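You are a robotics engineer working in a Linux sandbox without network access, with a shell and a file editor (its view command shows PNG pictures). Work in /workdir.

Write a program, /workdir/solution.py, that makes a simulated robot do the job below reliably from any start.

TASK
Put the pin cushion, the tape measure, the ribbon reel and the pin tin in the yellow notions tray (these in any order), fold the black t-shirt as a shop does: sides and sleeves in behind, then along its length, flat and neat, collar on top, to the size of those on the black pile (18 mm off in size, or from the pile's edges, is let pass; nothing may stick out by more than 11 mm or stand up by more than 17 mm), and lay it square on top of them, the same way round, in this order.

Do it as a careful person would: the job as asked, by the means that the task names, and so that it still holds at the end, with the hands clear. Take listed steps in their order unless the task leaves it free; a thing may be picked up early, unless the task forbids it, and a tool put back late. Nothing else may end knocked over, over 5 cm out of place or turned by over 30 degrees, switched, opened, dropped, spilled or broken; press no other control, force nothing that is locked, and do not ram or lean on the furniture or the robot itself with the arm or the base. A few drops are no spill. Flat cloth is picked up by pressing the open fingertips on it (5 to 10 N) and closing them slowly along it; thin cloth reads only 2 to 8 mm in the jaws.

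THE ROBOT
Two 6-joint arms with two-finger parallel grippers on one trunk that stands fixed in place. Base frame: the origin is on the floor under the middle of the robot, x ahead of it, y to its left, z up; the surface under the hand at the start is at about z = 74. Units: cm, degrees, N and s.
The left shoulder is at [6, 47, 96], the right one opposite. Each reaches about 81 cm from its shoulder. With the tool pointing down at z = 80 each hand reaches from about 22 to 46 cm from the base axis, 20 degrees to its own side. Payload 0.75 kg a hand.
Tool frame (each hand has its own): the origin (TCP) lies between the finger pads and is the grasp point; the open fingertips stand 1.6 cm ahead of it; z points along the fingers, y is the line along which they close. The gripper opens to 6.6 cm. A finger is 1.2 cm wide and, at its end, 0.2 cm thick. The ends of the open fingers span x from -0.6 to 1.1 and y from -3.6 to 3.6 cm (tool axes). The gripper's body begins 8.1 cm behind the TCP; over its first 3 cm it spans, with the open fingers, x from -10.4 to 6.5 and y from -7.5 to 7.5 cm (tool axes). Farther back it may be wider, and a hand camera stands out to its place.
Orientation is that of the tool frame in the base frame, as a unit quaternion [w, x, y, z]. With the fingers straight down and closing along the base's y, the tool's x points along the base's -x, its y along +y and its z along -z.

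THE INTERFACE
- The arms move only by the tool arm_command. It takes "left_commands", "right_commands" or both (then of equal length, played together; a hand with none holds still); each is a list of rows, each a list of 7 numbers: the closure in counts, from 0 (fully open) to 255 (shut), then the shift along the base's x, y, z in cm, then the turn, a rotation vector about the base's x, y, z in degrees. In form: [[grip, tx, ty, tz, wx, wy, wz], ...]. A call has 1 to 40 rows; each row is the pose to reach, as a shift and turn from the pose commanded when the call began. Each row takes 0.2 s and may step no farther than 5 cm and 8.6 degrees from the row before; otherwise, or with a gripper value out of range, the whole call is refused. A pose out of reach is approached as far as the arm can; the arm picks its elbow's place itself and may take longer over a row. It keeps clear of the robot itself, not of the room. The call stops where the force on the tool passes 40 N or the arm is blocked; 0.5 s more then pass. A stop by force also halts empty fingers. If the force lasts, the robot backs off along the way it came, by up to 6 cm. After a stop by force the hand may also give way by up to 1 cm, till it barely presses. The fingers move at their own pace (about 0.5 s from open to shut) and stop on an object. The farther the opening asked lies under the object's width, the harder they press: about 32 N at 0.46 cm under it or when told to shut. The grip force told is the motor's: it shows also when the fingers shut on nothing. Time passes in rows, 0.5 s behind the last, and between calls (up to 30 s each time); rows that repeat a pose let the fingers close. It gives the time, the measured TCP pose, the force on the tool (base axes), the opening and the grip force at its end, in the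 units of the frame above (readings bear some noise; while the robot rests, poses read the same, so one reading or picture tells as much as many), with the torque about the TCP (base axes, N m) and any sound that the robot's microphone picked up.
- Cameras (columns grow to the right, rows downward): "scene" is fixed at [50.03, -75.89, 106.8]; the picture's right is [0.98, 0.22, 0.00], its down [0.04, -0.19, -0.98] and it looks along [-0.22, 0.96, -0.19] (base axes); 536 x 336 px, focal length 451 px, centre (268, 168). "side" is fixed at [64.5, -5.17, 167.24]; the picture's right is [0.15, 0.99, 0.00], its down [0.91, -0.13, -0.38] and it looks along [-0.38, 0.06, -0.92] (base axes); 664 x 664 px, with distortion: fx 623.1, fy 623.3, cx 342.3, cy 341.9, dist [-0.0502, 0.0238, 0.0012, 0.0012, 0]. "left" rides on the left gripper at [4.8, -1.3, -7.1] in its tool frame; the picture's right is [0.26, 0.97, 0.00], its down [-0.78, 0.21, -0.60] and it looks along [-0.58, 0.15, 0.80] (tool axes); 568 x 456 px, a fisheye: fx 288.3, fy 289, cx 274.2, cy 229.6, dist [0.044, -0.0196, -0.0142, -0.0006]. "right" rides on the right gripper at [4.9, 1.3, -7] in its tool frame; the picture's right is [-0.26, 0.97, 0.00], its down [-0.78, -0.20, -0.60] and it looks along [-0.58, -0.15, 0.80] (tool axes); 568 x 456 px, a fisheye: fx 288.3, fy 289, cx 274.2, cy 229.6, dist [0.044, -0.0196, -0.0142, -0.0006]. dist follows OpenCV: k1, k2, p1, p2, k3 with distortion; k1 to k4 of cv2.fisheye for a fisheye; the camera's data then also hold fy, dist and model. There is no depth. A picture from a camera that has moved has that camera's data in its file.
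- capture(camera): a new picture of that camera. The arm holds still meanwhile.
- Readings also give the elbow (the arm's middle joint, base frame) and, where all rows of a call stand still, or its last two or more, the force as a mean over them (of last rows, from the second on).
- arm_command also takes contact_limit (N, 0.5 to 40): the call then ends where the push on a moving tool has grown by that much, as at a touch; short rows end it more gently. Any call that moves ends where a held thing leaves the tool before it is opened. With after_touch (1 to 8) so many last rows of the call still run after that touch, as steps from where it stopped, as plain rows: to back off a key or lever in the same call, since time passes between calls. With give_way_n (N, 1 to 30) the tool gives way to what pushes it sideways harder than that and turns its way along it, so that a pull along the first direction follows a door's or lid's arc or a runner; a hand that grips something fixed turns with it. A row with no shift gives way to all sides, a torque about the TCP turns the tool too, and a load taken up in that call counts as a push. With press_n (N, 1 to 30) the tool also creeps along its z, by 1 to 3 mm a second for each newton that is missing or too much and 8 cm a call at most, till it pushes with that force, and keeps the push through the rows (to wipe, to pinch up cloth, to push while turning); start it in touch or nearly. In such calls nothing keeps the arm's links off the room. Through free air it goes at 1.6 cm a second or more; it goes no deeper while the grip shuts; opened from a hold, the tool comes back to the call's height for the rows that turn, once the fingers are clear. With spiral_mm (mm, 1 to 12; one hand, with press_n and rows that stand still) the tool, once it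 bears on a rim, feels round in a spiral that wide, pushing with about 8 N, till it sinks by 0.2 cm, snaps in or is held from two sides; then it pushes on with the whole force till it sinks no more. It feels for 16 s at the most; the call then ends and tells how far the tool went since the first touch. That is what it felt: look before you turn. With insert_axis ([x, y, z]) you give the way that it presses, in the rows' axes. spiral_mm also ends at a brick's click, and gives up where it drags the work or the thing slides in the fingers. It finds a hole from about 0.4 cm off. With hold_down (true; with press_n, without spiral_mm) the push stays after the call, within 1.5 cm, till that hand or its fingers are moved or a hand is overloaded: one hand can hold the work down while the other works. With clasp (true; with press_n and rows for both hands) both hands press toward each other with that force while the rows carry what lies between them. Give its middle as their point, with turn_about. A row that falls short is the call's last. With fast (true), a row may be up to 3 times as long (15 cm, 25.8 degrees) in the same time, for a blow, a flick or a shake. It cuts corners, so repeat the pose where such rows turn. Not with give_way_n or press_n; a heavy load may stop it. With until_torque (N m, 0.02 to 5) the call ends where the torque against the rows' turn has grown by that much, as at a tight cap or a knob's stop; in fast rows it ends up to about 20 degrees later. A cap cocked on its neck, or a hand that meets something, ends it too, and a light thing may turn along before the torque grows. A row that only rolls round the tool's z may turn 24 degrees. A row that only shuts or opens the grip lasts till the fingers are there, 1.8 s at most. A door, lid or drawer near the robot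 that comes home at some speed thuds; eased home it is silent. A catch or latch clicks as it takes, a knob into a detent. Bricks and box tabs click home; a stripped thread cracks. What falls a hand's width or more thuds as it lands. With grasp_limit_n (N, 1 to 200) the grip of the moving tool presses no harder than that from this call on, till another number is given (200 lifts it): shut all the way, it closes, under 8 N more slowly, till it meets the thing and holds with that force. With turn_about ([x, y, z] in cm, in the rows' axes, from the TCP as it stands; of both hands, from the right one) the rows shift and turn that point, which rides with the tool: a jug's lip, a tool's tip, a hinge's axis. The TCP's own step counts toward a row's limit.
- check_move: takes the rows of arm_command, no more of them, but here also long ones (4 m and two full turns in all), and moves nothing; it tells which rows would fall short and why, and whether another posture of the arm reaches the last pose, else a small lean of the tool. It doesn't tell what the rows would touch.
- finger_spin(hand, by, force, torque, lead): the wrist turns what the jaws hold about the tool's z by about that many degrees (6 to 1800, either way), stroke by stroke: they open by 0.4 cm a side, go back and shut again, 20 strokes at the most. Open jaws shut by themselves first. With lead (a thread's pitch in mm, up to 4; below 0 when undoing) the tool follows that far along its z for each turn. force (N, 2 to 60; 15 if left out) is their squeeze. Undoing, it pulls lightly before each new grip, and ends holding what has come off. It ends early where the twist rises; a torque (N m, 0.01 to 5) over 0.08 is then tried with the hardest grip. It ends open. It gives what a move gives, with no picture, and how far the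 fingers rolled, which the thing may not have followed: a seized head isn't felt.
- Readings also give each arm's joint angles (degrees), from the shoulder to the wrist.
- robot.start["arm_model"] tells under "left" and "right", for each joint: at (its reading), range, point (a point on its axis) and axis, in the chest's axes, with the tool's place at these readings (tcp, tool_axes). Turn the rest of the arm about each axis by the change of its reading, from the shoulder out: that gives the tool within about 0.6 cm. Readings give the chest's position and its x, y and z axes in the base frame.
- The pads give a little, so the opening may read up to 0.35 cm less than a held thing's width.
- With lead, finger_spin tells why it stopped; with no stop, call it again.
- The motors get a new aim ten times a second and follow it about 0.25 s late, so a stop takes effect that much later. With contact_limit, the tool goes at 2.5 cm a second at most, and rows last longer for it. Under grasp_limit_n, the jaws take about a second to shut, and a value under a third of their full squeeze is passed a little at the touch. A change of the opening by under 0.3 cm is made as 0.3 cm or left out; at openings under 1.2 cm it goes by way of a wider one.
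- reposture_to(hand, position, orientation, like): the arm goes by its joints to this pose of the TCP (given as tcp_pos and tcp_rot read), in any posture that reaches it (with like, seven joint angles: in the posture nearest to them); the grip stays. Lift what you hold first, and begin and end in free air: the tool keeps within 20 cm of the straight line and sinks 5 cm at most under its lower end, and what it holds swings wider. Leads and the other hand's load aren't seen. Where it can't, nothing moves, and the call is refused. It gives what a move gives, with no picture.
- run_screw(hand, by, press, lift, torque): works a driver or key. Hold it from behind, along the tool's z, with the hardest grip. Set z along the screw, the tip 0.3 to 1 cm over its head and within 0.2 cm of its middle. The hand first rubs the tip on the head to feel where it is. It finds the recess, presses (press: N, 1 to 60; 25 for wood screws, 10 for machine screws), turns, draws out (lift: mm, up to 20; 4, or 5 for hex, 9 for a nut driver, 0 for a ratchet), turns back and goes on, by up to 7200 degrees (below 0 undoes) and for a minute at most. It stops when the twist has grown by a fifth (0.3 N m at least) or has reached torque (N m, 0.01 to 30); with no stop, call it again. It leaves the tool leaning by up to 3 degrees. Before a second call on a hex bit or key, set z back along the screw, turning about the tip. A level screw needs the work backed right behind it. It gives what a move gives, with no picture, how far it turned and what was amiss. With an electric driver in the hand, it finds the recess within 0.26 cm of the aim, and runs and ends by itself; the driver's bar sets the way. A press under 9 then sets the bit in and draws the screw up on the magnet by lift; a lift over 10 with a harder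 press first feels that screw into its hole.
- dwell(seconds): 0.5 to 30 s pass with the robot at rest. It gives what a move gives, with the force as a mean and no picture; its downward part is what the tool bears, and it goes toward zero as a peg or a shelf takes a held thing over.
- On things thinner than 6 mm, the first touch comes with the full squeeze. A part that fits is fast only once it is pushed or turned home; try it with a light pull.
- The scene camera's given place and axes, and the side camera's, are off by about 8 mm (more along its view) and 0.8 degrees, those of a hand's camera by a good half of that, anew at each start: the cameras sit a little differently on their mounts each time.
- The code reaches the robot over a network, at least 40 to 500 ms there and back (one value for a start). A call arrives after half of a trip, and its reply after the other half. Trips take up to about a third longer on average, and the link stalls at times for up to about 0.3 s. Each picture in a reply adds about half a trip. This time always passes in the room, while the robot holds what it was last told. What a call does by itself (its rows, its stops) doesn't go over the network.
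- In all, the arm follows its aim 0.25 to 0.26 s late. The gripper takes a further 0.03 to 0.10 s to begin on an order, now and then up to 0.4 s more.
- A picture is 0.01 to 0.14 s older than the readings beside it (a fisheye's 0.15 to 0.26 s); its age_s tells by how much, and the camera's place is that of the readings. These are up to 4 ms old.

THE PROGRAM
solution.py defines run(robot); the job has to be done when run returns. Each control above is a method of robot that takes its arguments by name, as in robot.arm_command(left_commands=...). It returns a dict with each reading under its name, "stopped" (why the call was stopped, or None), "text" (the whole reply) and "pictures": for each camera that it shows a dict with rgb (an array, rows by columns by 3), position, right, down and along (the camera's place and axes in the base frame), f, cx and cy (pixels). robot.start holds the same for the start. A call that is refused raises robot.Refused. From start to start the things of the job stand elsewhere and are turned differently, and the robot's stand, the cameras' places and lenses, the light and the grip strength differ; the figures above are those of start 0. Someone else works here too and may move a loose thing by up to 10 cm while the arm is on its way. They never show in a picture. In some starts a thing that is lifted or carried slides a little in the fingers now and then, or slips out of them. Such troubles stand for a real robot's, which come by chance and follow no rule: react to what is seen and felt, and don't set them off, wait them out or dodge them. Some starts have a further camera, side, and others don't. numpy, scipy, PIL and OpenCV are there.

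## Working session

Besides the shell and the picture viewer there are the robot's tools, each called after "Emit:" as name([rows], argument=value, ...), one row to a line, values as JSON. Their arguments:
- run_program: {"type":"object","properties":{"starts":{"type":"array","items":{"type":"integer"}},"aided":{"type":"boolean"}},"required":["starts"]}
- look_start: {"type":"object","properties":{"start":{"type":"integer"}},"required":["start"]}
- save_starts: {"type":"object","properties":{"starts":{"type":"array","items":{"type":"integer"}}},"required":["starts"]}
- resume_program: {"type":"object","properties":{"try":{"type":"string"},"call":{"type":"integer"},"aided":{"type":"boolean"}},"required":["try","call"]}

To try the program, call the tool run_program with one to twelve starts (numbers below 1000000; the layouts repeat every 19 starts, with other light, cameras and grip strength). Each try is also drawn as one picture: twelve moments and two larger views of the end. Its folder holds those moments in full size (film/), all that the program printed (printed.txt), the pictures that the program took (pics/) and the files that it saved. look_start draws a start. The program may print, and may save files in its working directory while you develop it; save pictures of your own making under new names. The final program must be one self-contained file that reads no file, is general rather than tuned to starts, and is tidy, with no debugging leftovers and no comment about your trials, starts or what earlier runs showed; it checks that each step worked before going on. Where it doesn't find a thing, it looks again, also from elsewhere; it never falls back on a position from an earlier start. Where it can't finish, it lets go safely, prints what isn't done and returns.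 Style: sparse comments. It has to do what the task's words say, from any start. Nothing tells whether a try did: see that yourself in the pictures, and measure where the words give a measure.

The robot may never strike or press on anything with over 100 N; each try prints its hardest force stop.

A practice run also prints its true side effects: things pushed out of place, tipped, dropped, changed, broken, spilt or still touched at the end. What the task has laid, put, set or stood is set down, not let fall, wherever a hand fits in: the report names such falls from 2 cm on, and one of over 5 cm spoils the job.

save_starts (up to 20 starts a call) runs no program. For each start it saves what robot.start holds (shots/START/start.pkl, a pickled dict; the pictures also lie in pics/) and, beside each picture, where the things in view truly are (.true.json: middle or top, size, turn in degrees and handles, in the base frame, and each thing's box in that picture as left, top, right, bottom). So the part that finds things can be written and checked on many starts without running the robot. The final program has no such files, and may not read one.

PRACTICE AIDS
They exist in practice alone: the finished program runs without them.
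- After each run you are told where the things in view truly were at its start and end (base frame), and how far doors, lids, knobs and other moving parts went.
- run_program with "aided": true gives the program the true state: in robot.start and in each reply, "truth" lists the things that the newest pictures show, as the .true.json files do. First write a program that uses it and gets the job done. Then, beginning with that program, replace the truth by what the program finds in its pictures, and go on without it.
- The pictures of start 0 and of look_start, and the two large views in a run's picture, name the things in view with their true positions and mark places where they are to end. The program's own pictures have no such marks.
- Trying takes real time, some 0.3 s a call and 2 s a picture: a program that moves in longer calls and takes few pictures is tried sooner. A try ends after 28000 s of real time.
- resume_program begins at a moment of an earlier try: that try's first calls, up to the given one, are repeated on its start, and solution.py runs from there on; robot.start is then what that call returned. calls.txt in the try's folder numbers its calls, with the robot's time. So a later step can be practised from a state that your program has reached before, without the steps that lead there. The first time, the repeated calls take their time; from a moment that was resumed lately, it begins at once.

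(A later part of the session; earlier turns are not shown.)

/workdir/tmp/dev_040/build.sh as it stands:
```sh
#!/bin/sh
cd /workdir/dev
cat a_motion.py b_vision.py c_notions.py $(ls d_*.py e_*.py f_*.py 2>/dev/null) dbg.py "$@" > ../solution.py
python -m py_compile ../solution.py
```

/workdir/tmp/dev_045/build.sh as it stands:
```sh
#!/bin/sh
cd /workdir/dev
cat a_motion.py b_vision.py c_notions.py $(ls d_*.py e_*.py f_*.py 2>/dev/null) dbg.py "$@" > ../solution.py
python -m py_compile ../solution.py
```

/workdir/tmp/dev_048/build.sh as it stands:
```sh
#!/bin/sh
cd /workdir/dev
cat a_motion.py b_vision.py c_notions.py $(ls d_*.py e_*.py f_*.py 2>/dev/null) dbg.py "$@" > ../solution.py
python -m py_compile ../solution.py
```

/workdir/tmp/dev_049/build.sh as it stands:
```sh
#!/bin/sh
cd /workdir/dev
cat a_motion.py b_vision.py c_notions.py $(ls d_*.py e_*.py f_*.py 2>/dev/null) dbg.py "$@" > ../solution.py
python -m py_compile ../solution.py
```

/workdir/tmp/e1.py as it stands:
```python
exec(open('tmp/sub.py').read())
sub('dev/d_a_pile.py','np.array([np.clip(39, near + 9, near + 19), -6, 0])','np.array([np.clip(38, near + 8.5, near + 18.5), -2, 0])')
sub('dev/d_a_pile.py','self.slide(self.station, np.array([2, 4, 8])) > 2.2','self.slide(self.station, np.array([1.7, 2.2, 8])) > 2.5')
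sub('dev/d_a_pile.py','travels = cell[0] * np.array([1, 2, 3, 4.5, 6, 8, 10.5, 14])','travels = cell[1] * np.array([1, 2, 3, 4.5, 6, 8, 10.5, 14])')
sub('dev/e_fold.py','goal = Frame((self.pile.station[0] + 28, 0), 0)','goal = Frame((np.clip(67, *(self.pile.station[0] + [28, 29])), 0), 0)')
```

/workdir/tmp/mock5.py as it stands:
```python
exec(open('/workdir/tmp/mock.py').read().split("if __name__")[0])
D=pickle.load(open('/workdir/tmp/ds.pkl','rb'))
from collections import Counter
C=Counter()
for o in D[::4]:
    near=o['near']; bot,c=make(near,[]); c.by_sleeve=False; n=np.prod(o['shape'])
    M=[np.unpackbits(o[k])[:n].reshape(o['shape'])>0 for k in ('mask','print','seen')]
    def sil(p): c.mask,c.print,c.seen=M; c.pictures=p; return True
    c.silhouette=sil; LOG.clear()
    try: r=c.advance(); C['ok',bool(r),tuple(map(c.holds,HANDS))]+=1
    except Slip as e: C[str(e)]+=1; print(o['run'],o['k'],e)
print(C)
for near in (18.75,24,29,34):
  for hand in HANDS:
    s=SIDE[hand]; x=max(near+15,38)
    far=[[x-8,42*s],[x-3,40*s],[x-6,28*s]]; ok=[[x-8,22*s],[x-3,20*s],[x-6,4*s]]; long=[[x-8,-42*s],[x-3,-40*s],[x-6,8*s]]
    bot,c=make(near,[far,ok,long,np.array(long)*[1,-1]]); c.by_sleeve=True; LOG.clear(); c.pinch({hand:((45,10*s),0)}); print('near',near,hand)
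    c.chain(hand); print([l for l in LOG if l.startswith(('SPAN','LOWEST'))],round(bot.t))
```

```bash
cd /workdir; sed -i "s#'dev/#'#" tmp/e1.py; python tmp/e1.py; dev/build.sh; (python tmp/ps.py 0 8 > tmp/ps1.txt &  python tmp/ps.py 8 22 > tmp/ps2.txt; wait); cat tmp/ps1.txt tmp/ps2.txt
```

```text
14 14 [ 62 -70  35] r 61 | 0.4 8 r2/7/7:66! r0/7/15:65 r0/0/15:60 r1/-5/15:61 r1/-5/9:41 r1/0/15:40 r1/-5/12:43 [-0.3 -0.2 -2.8] | 0.7 [-0.5 -0.7  0.4] 5 l3/7/16:64 r3/-2/28:54 r3/2/28:49 r3/2/3:50 r0/0/2:56 21s
17 17 [ 64 -62 -30] r 60 | 0.2 6 r1/7/15:64 r1/7/15:65 r1/-5/12:60 r1/-2/15:46 r1/-2/12:46 [ 0.4  0.3 -2.1] | 0.6 [ 0.7  0.3 -1.1] 5 l3/5/16:63 r3/0/28:55 r3/-2/16:51 r0/-7/9:50 r0/0/2:49 12s
33 14 [ 64 -60  25] r 59 | 0.9 6 r1/-5/9:65! r1/7/15:61 r1/2/12:58 r1/0/15:52 r1/-2/15:45 [-1.3 -0.6  1.9] | 0.4 [ 0.3 -0.3 -0.6] 4 r3/5/21:63! r3/0/28:51 r3/-5/16:58 r3/7/2:50 10s
2028 14 [ 60 -71  22] r 59 | 0.9 6 r1/-5/15:67! r1/7/15:59 r1/7/15:60 r1/-5/15:50 r1/-2/15:45 [-0.4 -0.2 -7. ] | 0.8 [ 0.7  0.3 -0.3] 6 l3/7/16:63 r3/-2/28:55 r3/5/28:48 r2/5/8:68! r0/-5/2:47 r3/-7/2:56 17s
52 14 [ 60 -71 170] r 59 | 0.5 7 r3/2/15:66! r3/-2/15:58 r0/-5/15:65! r1/-5/12:59 r1/-7/12:41 r1/-5/15:43 [-0.3 -0.6 -1.9] | 0.7 [-0.7 -0.8 -1.6] 6 l3/7/12:60 r3/2/16:52 r2/2/21:60 r2/2/16:40 r2/7/16:49 r2/5/2:50 23s
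71 14 [ 60 -71 -80] r 59 | 0.4 8 r2/-5/9:65! r2/7/15:59 r2/5/15:61 r2/2/12:56 r1/2/15:40 r1/5/9:51 r1/-7/3:44 [ 0.2 -0.7  1.4] | 0.5 [ 0.6  0.  -0.2] 6 l3/7/12:60 r3/-2/28:57 r3/-2/21:52 r0/-7/16:57 r1/7/2:53 r1/5/2:54 16s
36 17 [ 57 -76   5] r 59 | 0.6 8 r1/-5/9:64! r1/7/15:64 r1/5/15:60 r1/-5/15:43 r1/-2/15:37 r1/-5/9:42 r1/5/2:50 [-0.6  0.   2. ] | 1.8 [2.4 0.1 1.5] 4 l3/5/16:63 r3/0/28:54 r3/-2/28:57 r3/2/6:53 17s
2021 7 [ 56. -74.  -3.] r 56 | 0.3 8 r1/0/15:63! r1/7/15:60 r1/-2/15:51 r1/-2/15:43 r1/-7/12:39 r1/-2/9:46 l3/2/2:49 [ 0.5 -0.3 -1.6] | 1.3 [ 1.7 -1.2 -1.3] 5 l3/7/12:60 r3/0/28:56 r3/-2/21:57 r3/-2/16:57 r3/-7/2:59 14s
2019 5 [ 60. -62. -13.] r 56 | 0.3 6 r1/7/15:63 r1/2/15:58 r1/-2/9:48 r1/-2/15:37 r1/0/12:47 [-0.8 -0.1  0.8] | 1.1 [ 0.7 -1.1 -1.5] 4 l3/7/12:59 r3/0/28:55 r3/0/28:58 r1/2/3:61 10s
2031 17 [ 60. -60.   2.] r 56 | 0.7 6 r1/2/15:63 r1/2/15:59 r1/2/3:55 r1/-2/15:50 r1/0/15:48 [ 0.4 -0.3  4. ] | 0.4 [ 0.4 -0.   1.6] 3 l3/7/12:61 r3/-2/21:58 r3/2/28:51 8s
5 5 [ 60. -62. -13.] r 56 | 0.5 6 r1/7/15:62 r1/5/15:60 r1/-5/15:44 r1/-2/7:35 r1/0/15:47 [ 0.7 -0.2 -3.2] | 0.8 [-0.2  0.6 -2.8] 6 l3/7/12:59 r3/2/28:54 r3/-2/28:61 r1/5/2:59 r1/2/3:58 r3/5/2:54 10s
16 16 [ 61. -54. -28.] r 56 | 0.6 6 r3/5/5:58 r1/7/15:60 r1/5/15:60 r1/-7/15:44 r1/2/15:51 [-0.3  1.  -2.1] | 0.7 [-0.5  0.3  3.7] 5 l3/7/16:65 r3/-2/28:60 r3/-2/16:61 r1/-5/2:49 r0/-7/2:47 11s
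2030 16 [ 61. -54. -29.] r 55 | 0.6 7 r3/5/5:58 r1/7/15:60 r1/2/15:57 r1/-7/15:47 r1/0/5:44 r1/-5/12:47 [-0.7 -0.6 -2.5] | 0.6 [ 0.3  0.8 -0.1] 4 l3/7/16:66 r3/-5/28:60 r0/0/9:41 r0/0/9:45 10s
8 8 [ 58. -60. -18.] r 54 | 0.1 7 r1/7/15:59 r1/5/15:59 r1/2/3:50 r1/-5/15:43 r1/2/9:46 r1/-2/9:46 [ 0.  -0.2 -0.1] | 0.6 [0.2 0.1 3.1] 5 l3/7/12:60 r3/0/21:56 r3/-5/4:55 r3/-2/28:56 r1/-7/2:52 11s
2029 15 [ 58. -55.  -9.] r 53 | 0.4 6 r1/7/15:60 r1/-2/15:56 r1/-2/15:43 r1/-2/12:44 r1/-2/3:45 [-0.7  0.5 -0.7] | 0.2 [-0.5  0.9 -0.8] 4 r3/5/28:64! r3/-2/21:53 r3/0/9:53 r0/2/2:41 6s
2024 10 [ 56. -61.  16.] r 52 | 0.2 6 r1/2/15:62 r1/-2/15:52 r1/-2/15:39 r1/5/15:51 r1/-7/2:44 [ 0.3 -0.2  1.5] | 1.0 [1.2 0.2 0.9] 5 l3/7/12:60 r3/-2/28:57 r0/0/9:38 r3/2/16:51 r3/-7/2:53 10s
2023 9 [ 57. -42. -27.] r 51 | 0.5 7 r2/-5/15:62 r2/5/12:55 r1/7/9:44 r1/-5/9:38 r1/2/7:48 r1/0/2:46 [-0.4  0.4  0.4] | 0.9 [0.9 0.6 0.3] 6 l3/2/12:58 r3/0/21:56 r0/-5/16:47 r3/2/6:61 r3/2/3:56 r1/0/8:49 6s
9 9 [ 57. -42. -27.] r 51 | 0.5 5 r2/-2/15:63! r2/2/12:50 r1/5/7:41 r1/0/15:47 [-0.8  0.   1.7] | 0.3 [ 0.7 -0.2  1. ] 6 l3/5/12:60 r3/-2/28:55 r0/-2/12:43 r1/-7/3:45 r3/2/2:61 r3/2/2:60 5s
2018 4 [ 55. -58. -13.] r 50 | 1.2 6 r1/5/15:57 r1/5/15:53 r1/0/12:45 r1/0/15:45 r1/-7/3:43 [-1.6 -0.3  0.1] | 0.0 [ 0.2 -0.1  0.2] 4 r3/5/28:64! r3/-2/28:54 r3/-2/6:55 r3/-2/2:55 6s
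2025 11 [ 50. -65.  -5.] r 47 | 0.5 6 r1/5/15:57 r1/0/15:45 r1/0/15:39 r1/-5/7:35 r1/0/12:46 [-0.8 -1.   0.9] | 0.3 [ 0.5 -0.  -0.7] 4 l3/5/16:64 r3/-5/21:58 r3/5/21:41 r3/-5/9:51 9s
2026 12 [ 47. -64.  31.] r 44 | 1.1 6 r1/-2/15:55 r1/0/12:43 r1/0/15:37 r1/-2/9:37 r1/-5/15:44 [ 1.   1.4 -6.5] | 0.4 [-0.5 -0.1 -0.5] 5 l3/5/9:55 r3/-5/28:60 r3/2/28:38 r0/2/2:40 r0/-2/2:36 8s
13 13 [ 47. -55.  10.] r 41 | 0.9 6 r1/2/15:50 r1/-7/9:39 r1/0/15:37 r1/2/12:44 r1/2/5:49 [ 1.  -0.9 -2.4] | 0.7 [-0.6 -0.9  0.3] 5 l3/5/9:57 r3/-2/16:61 r3/0/28:47 r3/2/2:36 r3/2/2:36 6s
```

```bash
cd /workdir; dev/build.sh; (python tmp/mock3.py > tmp/m3.txt 2>&1 & python tmp/mock5.py > tmp/m5.txt 2>&1; wait); cut -c1-220 tmp/m3.txt | head -60; echo; cut -c1-200 tmp/m5.txt | tail -20
```

```text
near 18.75
  LACK right 3.9 [ 41. -46.  94.] [[17.0, 79.0, 51.0], [20.0, 66.0, 178.0], [21.0, 53.0, -144.0]] ['push', 'move', '<genexpr>']
  LACK right 2.2 [ 26. -13. 105.] [[82.0, 73.0, -2.0], [107.0, 71.0, 32.0], [107.0, 71.0, 32.0]] ['bear', 'move', '<genexpr>']
  LACK left 4.0 [41. 10. 87.] [[-101.0, 75.0, -37.0], [-113.0, 67.0, -78.0], [-94.0, 53.0, -120.0]] ['bear', 'move', '<genexpr>']
  LACK right 6.3 [ 40. -13.  87.] [[107.0, 71.0, 32.0], [121.0, 68.0, 70.0], [104.0, 52.0, 111.0]] ['bear', 'move', '<genexpr>']
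  LACK right 1.0 [ 45. -13.  85.] [[104.0, 52.0, 111.0], [103.0, 51.0, 112.0], [55.0, 53.0, -10.0]] ['slip_out', 'move', '<genexpr>']
  LACK right 4.0 [ 42. -19.  94.] [[-16.0, 86.0, -51.0], [-17.0, 84.0, 178.0], [-20.0, 68.0, 135.0]] ['push', 'move', '<genexpr>']
True True
0 309 [ 49.9 -60.1  10.1] 7
TOUCH left 49.77 -0.31 0.51
TOUCH right 50.01 0.0 0.06
AHEAD [1.6, 0.0]
TOUCH left 38.98 0.0 0.64
TOUCH right 39.06 0.25 -0.26
TOUCH left 45.9 0.0 0.52
TOUCH right 45.73 0.29 -0.5
TAKE -9 [[-7.05, 6.45], [-7.05, -6.45]] [0.6, 0.6]
near 34
  LACK left 5.0 [46.  9. 88.] [[-100.0, 75.0, -41.0], [-117.0, 66.0, -63.0], [-104.0, 49.0, -100.0]] ['bear', 'move', '<genexpr>']
  LACK right 5.3 [ 45. -14.  87.] [[100.0, 77.0, 36.0], [118.0, 70.0, 56.0], [108.0, 52.0, 91.0]] ['bear', 'move', '<genexpr>']
  LACK left 1.2 [50.  8. 87.] [[-104.0, 49.0, -100.0], [-104.0, 49.0, -101.0], [-50.0, 61.0, 3.0]] ['slip_out', 'move', '<genexpr>']
  LACK right 2.6 [ 49. -14.  85.] [[108.0, 52.0, 91.0], [109.0, 51.0, 92.0], [53.0, 59.0, -9.0]] ['slip_out', 'move', '<genexpr>']
True True
0 306 [ 51.  -60.    7.7] 7
TOUCH left 58.59 -0.65 0.74
TOUCH right 58.84 0.0 0.35
AHEAD [1.45, 0.0]
TOUCH left 44.51 0.0 0.8
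TOUCH right 44.58 0.57 -0.2
TOUCH left 50.74 0.0 0.62
TOUCH right 50.58 0.32 -0.41
TAKE -27 [[-7.8, 6.45], [-7.8, -6.45]] [0.6, 0.6]

Counter({('ok', False, (False, False)): 24, ('ok', False, (False, True)): 17, ('ok', False, (True, False)): 3, ('ok', True, (False, False)): 3})
near 18.75 left
['LOWEST right [31.95, 28.1]', 'LOWEST right [31.95, 4.1]', 'SPAN 22.89', 'LOWEST left [31.95, 8.0]', 'SPAN 53.09'] 56
near 18.75 right
['LOWEST left [31.95, -28.0]', 'LOWEST left [31.95, -4.0]', 'SPAN 22.41', 'LOWEST right [31.95, -7.9]', 'SPAN 53.08'] 61
near 24 left
['LOWEST right [33.0, 28.1]', 'LOWEST right [33.0, 4.1]', 'SPAN 23.36', 'LOWEST left [33.0, 8.0]', 'SPAN 53.58'] 56
near 24 right
['LOWEST left [33.0, -28.0]', 'LOWEST left [33.0, -4.0]', 'SPAN 22.86', 'LOWEST right [33.0, -7.9]', 'SPAN 53.58'] 61
near 29 left
['LOWEST right [38.0, 28.1]', 'LOWEST right [38.0, 4.1]', 'SPAN 25.73', 'LOWEST left [38.0, 8.0]', 'SPAN 56.4'] 56
near 29 right
['LOWEST left [38.0, -28.0]', 'LOWEST left [38.0, -4.0]', 'SPAN 25.4', 'LOWEST right [38.0, -7.9]', 'SPAN 56.41'] 61
near 34 left
['LOWEST right [43.0, 28.1]', 'LOWEST right [43.0, 4.1]', 'SPAN 28.65', 'LOWEST left [43.0, 8.0]', 'SPAN 59.79'] 55
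near 34 right
['LOWEST left [43.0, -28.0]', 'LOWEST left [43.0, -4.0]', 'SPAN 28.67', 'LOWEST right [43.0, -7.9]', 'SPAN 59.8'] 60
```

```bash
cd /workdir; cat dev/b_vision.py dev/c_notions.py
```

```text
# ---------------------------------------------------------------- cameras

class Chart:
    """A grid over a part of the table, indexed [x, y]."""

    def __init__(self, x0, x1, y0, y1, cell):
        self.origin, self.cell = np.array([x0, y0], float), cell
        self.xy = np.stack(np.meshgrid(np.arange(x0, x1, cell), np.arange(y0, y1, cell), indexing="ij"), -1)
        self.x, self.y = self.xy[..., 0], self.xy[..., 1]

    @classmethod
    def around(cls, p, half, cell):
        return cls(p[0] - half, p[0] + half, p[1] - half, p[1] + half, cell)

    def disc(self, radius):
        n = int(round(radius / self.cell))
        return (np.hypot(*np.mgrid[-n:n + 1, -n:n + 1]) <= n + 0.3).astype(np.uint8)

    def grown(self, mask, by):
        change = cv2.dilate if by > 0 else cv2.erode
        return change(mask.astype(np.uint8), self.disc(abs(by))) > 0

    def area(self, mask):
        return float(mask.sum()) * self.cell ** 2

    def blobs(self, mask, least):
        """The connected parts of a mask with their holes filled, largest first."""
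        labels, count = ndimage.label(mask)
        sizes = np.bincount(labels.ravel(), minlength=count + 1)[1:] * self.cell ** 2
        return [ndimage.binary_fill_holes(labels == i + 1) for i in np.argsort(-sizes) if sizes[i] >= least]

    def box(self, mask):
        """Middle, heading of the longer side, length and width of the smallest rectangle round a mask."""
        middle, (a, b), angle = cv2.minAreaRect(self.xy[mask].astype(np.float32))
        return np.array(middle), wrap(angle + 90 * (b > a), 180), max(a, b) + self.cell, min(a, b) + self.cell

    def hull(self, points):
        cells = cv2.convexHull(np.round((points - self.origin)[:, ::-1] / self.cell).astype(np.int32))
        return cv2.fillConvexPoly(np.zeros(self.x.shape, np.uint8), cells, 1) > 0

    def sample(self, image, points):
        index = (np.asarray(points, float) - self.origin) / self.cell
        return ndimage.map_coordinates(image.astype(float), np.moveaxis(index, -1, 0), order=1, mode="nearest")


class Picture:
    """A picture from a hand's fisheye camera."""

    def __init__(self, data, hand, tip, rot):
        self.hand, self.rgb = hand, np.ascontiguousarray(data["rgb"])
        self.focal, self.centre = np.array([data["f"], data["fy"]]), np.array([data["cx"], data["cy"]]) - 0.5
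        self.lens = np.r_[np.asarray(data["dist"])[::-1], 1.0]
        self.read_place = np.array(data["position"], float)
        self.read_axes = np.array([data["right"], data["down"], data["along"]], float)
        turn, shift = Posture(hand, tip, rot).response(self.read_place)
        mount = rot.as_matrix()
        self.turn, self.shift = np.hstack([turn, np.radians(mount), 0 * mount]), np.hstack([shift, 0 * mount, mount])

    def correct(self, errors):
        """errors: six joint offsets, then the turn and the shift of the camera on its mount."""
        self.place = self.read_place + self.shift @ errors
        self.axes = Rot.from_rotvec(self.turn @ errors).apply(self.read_axes)

    def prepare(self, errors, clear):
        self.correct(errors)
        self.clear, self.white = clear, np.ones(3, np.float32)
        colour, seen = self.top(Chart(32, 80, -80, 45, 1.5), TABLE)
        colour = colour[seen & (colour.min(-1) > 0.55 * colour.max(-1))]
        if len(colour):
            bright = colour.sum(1)
            self.white = np.median(colour[bright >= 0.7 * np.percentile(bright, 90)], axis=0)
        return self

    def pixels(self, points):
        p = (points - self.place) @ self.axes.T
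        r = np.hypot(p[..., 0], p[..., 1]) + 1e-9
        angle = np.arctan2(r, p[..., 2])
        scale = np.where(angle < 1.25, angle * np.polyval(self.lens, angle ** 2), 9.0) / r
        return p[..., :2] * scale[..., None] * self.focal + self.centre

    def rays(self, pixels):
        p = (pixels - self.centre) / self.focal
        angle = r = np.hypot(p[:, 0], p[:, 1]) + 1e-9
        for _ in range(12):
            angle = r / np.polyval(self.lens, angle ** 2)
        return np.c_[p * (np.sin(angle) / r)[:, None], np.cos(angle)]

    def top(self, chart, z):
        """The view from above of the plane at height z: colours relative to the table's, and what is in sight."""
        uv = self.pixels(np.dstack([chart.xy, np.full(chart.x.shape, z)])).astype(np.float32)
        colour = cv2.remap(self.rgb, uv, None, cv2.INTER_LINEAR).astype(np.float32) / self.white
        return colour, cv2.remap(self.clear, uv, None, cv2.INTER_NEAREST) > 0


def matched_rays(pictures, clear):
    """Pairs of pictures and the rays, in camera axes, of features that both show."""
    sift, features = cv2.SIFT_create(600, contrastThreshold=0.02), []
    for p in pictures:
        points, codes = sift.detectAndCompute(cv2.cvtColor(p.rgb, cv2.COLOR_RGB2GRAY), clear[p.hand])
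        if len(points) > 5:
            codes = np.sqrt(codes / codes.sum(1, keepdims=True))
            features.append((pictures.index(p), p.rays(np.array([k.pt for k in points])), codes))
    pairs, rays = [], []
    for (i, rays_i, codes_i), (j, rays_j, codes_j) in combinations(features, 2):
        if norm(pictures[i].read_place - pictures[j].read_place) > 4:
            gap = np.sqrt(np.maximum(2 - 2 * codes_i @ codes_j.T, 0))
            best = gap.argmin(1)
            first, second = np.partition(gap, 1, axis=1)[:, :2].T
            for k in np.flatnonzero((first < 0.75 * second) & (gap.argmin(0)[best] == np.arange(len(best)))):
                pairs.append((i, j))
                rays.append((rays_i[k], rays_j[best[k]]))
    return np.array(pairs, int).reshape(-1, 2), np.array(rays).reshape(-1, 2, 3)


def fit_errors(pictures, clear):
    """The errors of joints and camera mounts that make matched rays meet, and how many then do."""
    pairs, rays = matched_rays(pictures, clear)
    spread = np.tile([0.5, 0.4, 0.6, 2, 2, 2, 0.4, 0.4, 0.4, 0.3, 0.3, 0.3], 2)

    def misses(errors):
        for p in pictures:
            p.correct(errors.reshape(2, 12)[HANDS.index(p.hand)])
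        places, axes = np.array([p.place for p in pictures]), np.array([p.axes for p in pictures])
        a, b = np.einsum("nki,nkij->knj", rays, axes[pairs])
        base = places[pairs[:, 0]] - places[pairs[:, 1]]
        na, nb = np.cross(base, a), np.cross(base, b)
        return pictures[0].focal[0] * (na * b).sum(1) / np.sqrt((na * na + nb * nb).sum(1))

    def cost(errors, scale):
        miss = misses(errors) / scale
        return np.r_[0.7 * np.sign(miss) * np.sqrt(np.log1p(miss ** 2)), errors / spread]

    errors = np.zeros(24)
    for scale in (8, 4, 2, 1, 0.6):
        errors = least_squares(cost, errors, args=(scale,), max_nfev=6).x
    return dict(zip(HANDS, errors.reshape(2, 12))), int((np.abs(misses(errors)) < 1).sum())


class Eyes:
    """Takes pictures with the hands' cameras, which it first calibrates together with the arms."""

    TOUR = [((38, 52, 104), 10, -5, 10), ((46, 40, 96), -50, 15, 20), ((40, 30, 108), 20, -15, 20),
            ((45, 22, 100), 60, -10, 60), ((30, 18, 94), -20, 25, -20), ((40, 20, 93), -100, 0, 0),
            ((44, 18, 97), -60, -12, -60), ((33, 14, 112), -15, 0, 0)]

    def __init__(self, arms):
        self.arms = arms

    def shot(self, hand):
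        return Picture(self.arms.robot.capture(camera=hand)["pictures"][hand], hand, *self.arms.reading(hand))

    def calibrate(self):
        pictures = []
        for lift in (0, 5):
            for (x, y, z), yaw, tilt, toward in self.TOUR:
                self.arms.move({h: [((x, s * y, z + lift), tool(s * yaw, tilt, s * toward), OPEN)]
                                for h, s in SIDE.items()}, rest=3)
                pictures += [self.shot(h) for h in HANDS]
            self.clear = {h: self.past_fingers([p.rgb for p in pictures if p.hand == h]) for h in HANDS}
            self.errors, matches = fit_errors(pictures, self.clear)
            if matches > 250:
                break
        self.arms.offsets = {h: self.errors[h][:6] for h in HANDS}
        return [p.prepare(self.errors[p.hand], self.clear[p.hand]) for p in pictures]

    @staticmethod
    def past_fingers(images):
        """The pixels that the open fingers and the lens's rim leave free: those are dark in all pictures."""
        grey = [cv2.GaussianBlur(image.max(2), (0, 0), 1.2) for image in images]
        brightest = np.max([g / np.percentile(g, 90) for g in grey], axis=0)
        blind = cv2.dilate((brightest < 0.55).astype(np.uint8), np.ones((9, 9)))
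        blind[[0, 1, -2, -1], :] = blind[:, [0, 1, -2, -1]] = 1
        return 1 - blind

    def picture(self, hand):
        return self.shot(hand).prepare(self.errors[hand], self.clear[hand])

    def look(self, poses):
        """Brings the open hands to poses {hand: (tip, rot)} and takes a picture with each."""
        self.arms.move({h: [(p, r, OPEN)] for h, (p, r) in poses.items()}, rest=2)
        return [self.picture(h) for h in poses]

    def look_at(self, hand, xy, height, yaw):
        """A picture from a camera about that high over the table, with xy between the fingers."""
        return self.look({hand: (at(xy - 0.1 * height * along(yaw), TABLE + height - 9), tool(yaw))})[0]


def shade(colour):
    return colour.mean(-1)


def pale(colour):
    return (shade(colour) > 0.6) & (colour.min(-1) > 0.75 * colour.max(-1))


def dark(colour):
    return (shade(colour) < 0.56) & (colour.max(-1) - colour.min(-1) < 0.17)


def votes(pictures, chart, z, test):
    """For each cell, the share of the pictures that see it in which it passes the test, and their number."""
    views = [p.top(chart, z) for p in pictures]
    count = np.sum([seen for _, seen in views], axis=0)
    return np.sum([test(colour) & seen for colour, seen in views], axis=0) / np.maximum(count, 1), count


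def table_edges(pictures):
    """x of the table's near edge and y of its left end."""
    chart = Chart(14, 80, -45, 56, 0.25)
    share, count = votes(pictures, chart, TABLE, lambda colour: ~dark(colour))
    top, seen = (share > 0.6) & (count > 0), count > 0
    middle = np.abs(chart.y[0]) < 40
    rows = top[:, middle].sum(1) / np.maximum(seen[:, middle].sum(1), 1)
    off = np.flatnonzero((rows < 0.3) & (chart.x[:, 0] < 42))
    near = chart.x[off[-1] + 1, 0] if len(off) else chart.x[0, 0]
    deep = chart.x[:, 0] > near + 4
    columns = top[deep].sum(0) / np.maximum(seen[deep].sum(0), 1)
    off = np.flatnonzero((columns < 0.4) & (chart.y[0] > 30))
    return near, chart.y[0, off[0] if len(off) else -1]


# ---------------------------------------------------------------- notions and tray

def red(c):
    return (c[..., 0] > 2 * c[..., 1:].max(-1)) & (c[..., 0] > 0.3)


def teal(c):
    return (c[..., 1] > 1.45 * c[..., 0]) & (c[..., 2] > 0.8 * c[..., 1]) & (c[..., 2] < 1.13 * c[..., 1]) & (c[..., 1] > 0.3)


def blue(c):
    return (c[..., 2] > 1.2 * c[..., 0]) & (c[..., 2] > 1.13 * c[..., 1]) & (c[..., 2] > 0.45)


def yellow(c):
    return (c[..., 2] < 0.6 * c[..., 1]) & (c[..., 1] > 0.6 * c[..., 0]) & (c[..., 0] > 0.5)


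# name: colour, height of the middle of the coloured part, area from above
NOTIONS = {"pin cushion": (red, 2.0, 16.5), "tape measure": (teal, 1.1, 20.0),
           "ribbon reel": (None, 2.2, 18.0), "pin tin": (blue, 1.0, 17.5)}
TRAY_HALF, TRAY_RIM, TRAY_FLOOR, TRAY_SPOTS = 8.5, 3.0, 0.4, ((3.4, 3.4), (5.0, 3.9))


def reel_in(picture, chart):
    """The reel shows as a small dark hole in a white disc."""
    colour, seen = picture.top(chart, TABLE + NOTIONS["ribbon reel"][1])
    n = len(chart.disc(2.0)) // 2
    radius = np.hypot(*np.mgrid[-n:n + 1, -n:n + 1]) * chart.cell
    hole, rim, disc = radius < 0.35, (radius > 0.7) & (radius < 0.95), (radius > 0.7) & (radius < 1.95)
    grey = shade(colour)
    white = (grey > 0.75) & (colour.min(-1) > 0.75 * colour.max(-1)) & seen
    contrast = cv2.erode(grey, rim.astype(np.uint8)) - cv2.filter2D(grey, -1, hole / hole.sum())
    contrast[~seen | (cv2.filter2D(white.astype(np.float32), -1, disc / disc.sum()) < 0.85)] = 0
    if contrast.max() < 0.15:
        return None
    peak = chart.xy.reshape(-1, 2)[contrast.argmax()]
    near = (np.linalg.norm(chart.xy - peak, axis=-1) < 0.6) & (contrast > 0.5 * contrast.max())
    return chart.xy[near].mean(0), 0.0


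def notion_in(picture, chart, name):
    test, height, area = NOTIONS[name]
    if test is None:
        return reel_in(picture, chart)
    colour, seen = picture.top(chart, TABLE + height)
    patch = chart.grown(chart.grown(test(colour) & seen, 0.6), -0.6)
    for blob in chart.blobs(patch, 0.4 * area):
        if 0.65 * area < chart.area(blob) < 2.2 * area and seen[chart.grown(blob, 0.3)].all():
            return chart.xy[blob].mean(0), chart.box(blob)[1]
    return None


def tray_in(picture, chart):
    colour, seen = picture.top(chart, TABLE + TRAY_RIM / 2)
    for blob in chart.blobs(yellow(colour) & seen, 100)[:1]:
        middle, yaw, length, width = chart.box(blob)
        if 2 * TRAY_HALF - 0.8 < width and length < 2 * TRAY_HALF + 3.5 and chart.area(blob) > 0.8 * length * width:
            return middle, yaw
    return None


def best_sighting(pictures, find):
    """Of what find() makes of each picture, that which was seen most nearly from above."""
    found = [(p, find(p)) for p in pictures]
    found = [(norm(p.place[:2] - f[0]) / (p.place[2] - TABLE), f) for p, f in found if f]
    if len(found) > 2:
        middle = np.median([f[0] for _, f in found], axis=0)
        found = [item for item in found if norm(item[1][0] - middle) < 3] or found
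    return min(found, key=lambda item: item[0])[1] if found else None


def off_square(points, middle, yaw, half):
    """Distance of points from a square; negative inside."""
    d = np.abs(turned(np.asarray(points) - middle, -yaw)) - half
    return np.linalg.norm(np.maximum(d, 0), axis=-1) + np.minimum(d.max(-1), 0)


class Notions:
    """The left hand's work: notions into the tray, and the tray out of the shirt's way and back."""

    hand = "left"

    def __init__(self, arms, eyes, pictures, near, left_end):
        self.arms, self.eyes = arms, eyes
        self.chart = Chart(near, near + 58, -25, left_end, 0.2)
        self.aside = left_end - TRAY_HALF - 1.5
        self.things = {n: best_sighting(pictures, lambda p: notion_in(p, self.chart, n)) for n in NOTIONS}
        self.tray = best_sighting(pictures, lambda p: tray_in(p, self.chart))
        self.home, self.barred = None, []

    def search(self, find, guess):
        """Looks where a thing was last seen, then from elsewhere."""
        views = [] if guess is None else [(guess[0], 30, radial(self.hand, guess[0]) + 20), (guess[0], 36, -5)]
        views += [((42, 12), 40, -15), ((55, 28), 38, -10), ((36, 30), 40, 10), ((56, 6), 38, -40)]
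        for xy, height, yaw in views:
            found = find(self.eyes.look_at(self.hand, np.array(xy, float), height, yaw))
            if found:
                return found

    def find(self, name):
        """A notion that was set down in the tray and shows nowhere else counts as lying there still."""
        found = self.search(lambda p: notion_in(p, self.chart, name), self.things[name])
        if not found and not self.in_tray(name):
            raise Trouble("the %s is not to be seen" % name)
        self.things[name] = found or self.things[name]
        return self.things[name]

    def find_tray(self):
        found = self.search(lambda p: tray_in(p, self.chart), self.tray)
        if not found:
            raise Trouble("the tray is not to be seen")
        (middle, yaw), known = found, self.tray[1] if self.tray else 0.0
        self.tray_moved((middle, known + wrap(yaw - known, 90)))
        self.home = self.home or self.tray

    def tray_moved(self, tray):
        """Notes the tray's new place, and that of the notions in it."""
        if self.home:
            turn = tray[1] - self.tray[1]
            for name in filter(self.in_tray, NOTIONS):
                xy, axis = self.things[name]
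                self.things[name] = tray[0] + turned(xy - self.tray[0], turn), axis + turn
        self.tray = tray

    def in_tray(self, name):
        return self.things[name] is not None and off_square(self.things[name][0], *self.tray, TRAY_HALF) < -1.5

    def loose(self):
        return [n for n in NOTIONS if not self.in_tray(n)]

    def look_into_tray(self):
        picture = self.eyes.look_at(self.hand, self.tray[0], 30, radial(self.hand, self.tray[0]) + 15)
        tray = tray_in(picture, self.chart)
        if tray:
            self.tray_moved((tray[0], self.tray[1] + wrap(tray[1] - self.tray[1], 90)))
        for name in [n for n in NOTIONS if self.in_tray(n)]:
            self.things[name] = notion_in(picture, self.chart, name) or self.find(name)

    def clear_away(self, aside=True):
        self.find_tray()
        for name in NOTIONS:
            if self.things[name] is None:
                self.find(name)
        for _ in range(12):
            blocking = self.make_room() if aside else []
            if len(self.loose()) < len(NOTIONS):
                self.look_into_tray()
            if self.loose():
                self.put_in_tray((blocking or self.loose())[0])
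            elif not blocking:
                return
        raise Trouble("not in the tray: " + ", ".join(self.loose()))

    def make_room(self):
        """Slides the tray to the far left, unless notions lie in the way: those are returned."""
        middle, yaw = self.tray
        if middle[1] > min(self.aside, 38) - 2.5 and abs(wrap(yaw, 90)) < 15 and middle[0] > 57:
            return []
        blocking = None
        for x in (64, 66, 62, 68, 60):
            goal, turn = np.array([x, min(self.aside, 40)]), wrap(-yaw, 90)
            swept = [(middle + s * (goal - middle), yaw + s * turn) for s in np.linspace(0.1, 1, 10)]
            blocking = [n for n in self.loose() if min(off_square(self.things[n][0], *t, TRAY_HALF) for t in swept) < 3.2]
            if not blocking:
                self.slide_tray(goal, yaw + turn, 2.0)
                break
        return blocking

    def put_back_tray(self):
        if self.home:
            self.find_tray()
            self.slide_tray(*self.home, 1.5)

    def slide_tray(self, goal, goal_yaw, within):
        hand, arms = self.hand, self.arms
        for _ in range(4):
            middle, yaw = self.tray
            turn = goal_yaw - yaw
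            if norm(goal - middle) < within and abs(turn) < 8:
                return
            walls = [(middle + 8.3 * along(n), goal + 8.3 * along(n + turn), n) for n in yaw + 90 * np.arange(4)]
            start, end, normal = min(walls, key=lambda w: max(distance(hand, p) + 3 * max(p[1] - 43, 0) for p in w[:2]))
            closing = radial(hand, start) + wrap(normal + 90 - radial(hand, start), 180)
            z, spin = TABLE + 1.0, Rot.from_euler("z", turn, degrees=True)
            rot = leaning(hand, at(start, z), tool(closing))
            rot = spin.inv() * leaning(hand, at(end, z), spin * rot)
            arms.go(hand, at(start, z + 6), rot, counts(2.6))
            arms.reach(hand, at(start, z))
            arms.go(hand, grip=SHUT, grasp_limit_n=200)
            if 0.05 < arms.width(hand) < 1.5:
                arms.go(hand, at(end, z + 0.6), spin * rot, step=1.6, turn=3)
                arms.reach(hand, at(end, z))
                self.tray_moved((goal, goal_yaw))
            arms.go(hand, grip=counts(2.6))
            arms.go(hand, arms.aim[hand][0] + 7 * UP)
            self.find_tray()
        if norm(goal - self.tray[0]) > 2.5 * within or abs(goal_yaw - self.tray[1]) > 22:
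            raise Trouble("the tray could not be slid to its place")

    def free_spot(self):
        """The best place in the tray: within reach, with room, off the walls and far ahead."""
        middle, yaw = self.tray
        yaw = radial(self.hand, middle) + wrap(yaw - radial(self.hand, middle), 90)
        taken = [self.things[n][0] for n in NOTIONS if self.in_tray(n)]
        spots = middle + turned(np.vstack([SQUARE * size for size in TRAY_SPOTS]), yaw)
        room = [min([norm(s - t) for t in taken] + [norm(s - t) + 4 for t in self.barred] + [5.5]) for s in spots]
        reach = [distance(self.hand, s) for s in spots]
        return spots[min(range(len(spots)), key=lambda k: (reach[k] > 67, -room[k], k // 4, -reach[k]))]

    def grasp_for(self, name, spot):
        """Yaw and tilt of the tool that keep the fingers off the neighbours and reach both places."""
        hand = self.hand
        xy, axis = self.things[name]
        outward = radial(hand, xy)
        turns = wrap(axis - outward, 90) + np.array([0, -90, 90]) if name == "pin tin" else np.arange(-90, 91, 10)
        others = [self.things[n][0] for n in NOTIONS if n != name]
        options = []
        for yaw in outward + turns:
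            fingers = xy + np.outer([-4.3, 4.3], along(yaw + 90))
            room = min([norm(f - o) - 2.7 for f in fingers for o in others] + [*off_square(fingers, *self.tray, TRAY_HALF), 1.8])
            for tilt in range(0, 36, 3):
                poses = (at(xy, TABLE), tool(yaw, tilt)), (at(spot, TABLE), tool(radial(hand, spot), tilt))
                lack = sum(Posture(hand, *pose).lack(1.6) for pose in poses)
                options.append((lack - room + 0.004 * abs(yaw - outward) + 0.02 * tilt, yaw, tilt))
        return min(options)[1:]

    def set_down(self, goal, rot, height):
        """Carries a notion, taken at that height, just clear of the tray's rim; False if it is lost or comes down on something."""
        hand, arms, over = self.hand, self.arms, height + TRAY_RIM + 1.2
        carried = arms.move({hand: [(at(arms.aim[hand][0], over), None, None), (at(goal, over), rot, None)]}, step=3.2)
        if not carried or arms.width(hand) < 2.5:
            return False
        arms.go(hand, goal - 0.15 * UP, step=2, contact_limit=12)
        return arms.tip(hand)[2] < goal[2] + 1.3

    def put_in_tray(self, name):
        hand, arms = self.hand, self.arms
        spot, z = self.free_spot(), TABLE + 0.55
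        for _ in range(4):
            before = self.things[name][0]
            yaw, tilt = self.grasp_for(name, spot)
            back = -tool(yaw, tilt).apply([0, 0, 1.0])
            picture, = self.eyes.look({hand: (at(before, z) + 10 * back, tool(yaw, tilt))})
            self.things[name] = notion_in(picture, Chart.around(before, 14, 0.1), name) or self.find(name)
            if norm(self.things[name][0] - before) < 1.5:
                break
        if self.in_tray(name):
            return
        yaw, tilt = self.grasp_for(name, spot)
        ahead = 0.6 * np.tan(np.radians(tilt))
        grasp = at(self.things[name][0] + ahead * along(yaw), z + 0.01 * tilt)
        arms.reach(hand, grasp + 3.5 * UP, tool(yaw, tilt))
        arms.go(hand, arms.aim[hand][0] - 3.5 * UP, step=2)
        arms.go(hand, grip=SHUT, grasp_limit_n=22)
        width, height = arms.width(hand), arms.tip(hand)[2]
        if 2.8 < width < 5.8:
            outward = radial(hand, spot)
            if self.set_down(at(spot + ahead * along(outward), height + TRAY_FLOOR), tool(outward, tilt), height):
                self.things[name], self.barred = (spot, 0.0), []
            elif arms.width(hand) > 2.5:
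                self.barred.append(spot)
                self.set_down(at(grasp, height), tool(yaw, tilt), height)
        arms.go(hand, grip=counts(width + 1.2) if width > 2.8 else OPEN)
        arms.go(hand, at(arms.aim[hand][0], TABLE + 9))
```

```bash
cd /workdir; cp -r dev tmp/dev_050; python -c "print([n%19 for n in (3016,3018,3019,3009,3003,3010,3017,3002,3005,3007,3011,3015)])"
```

```text
[14, 16, 17, 7, 1, 8, 15, 0, 3, 5, 9, 13]
```

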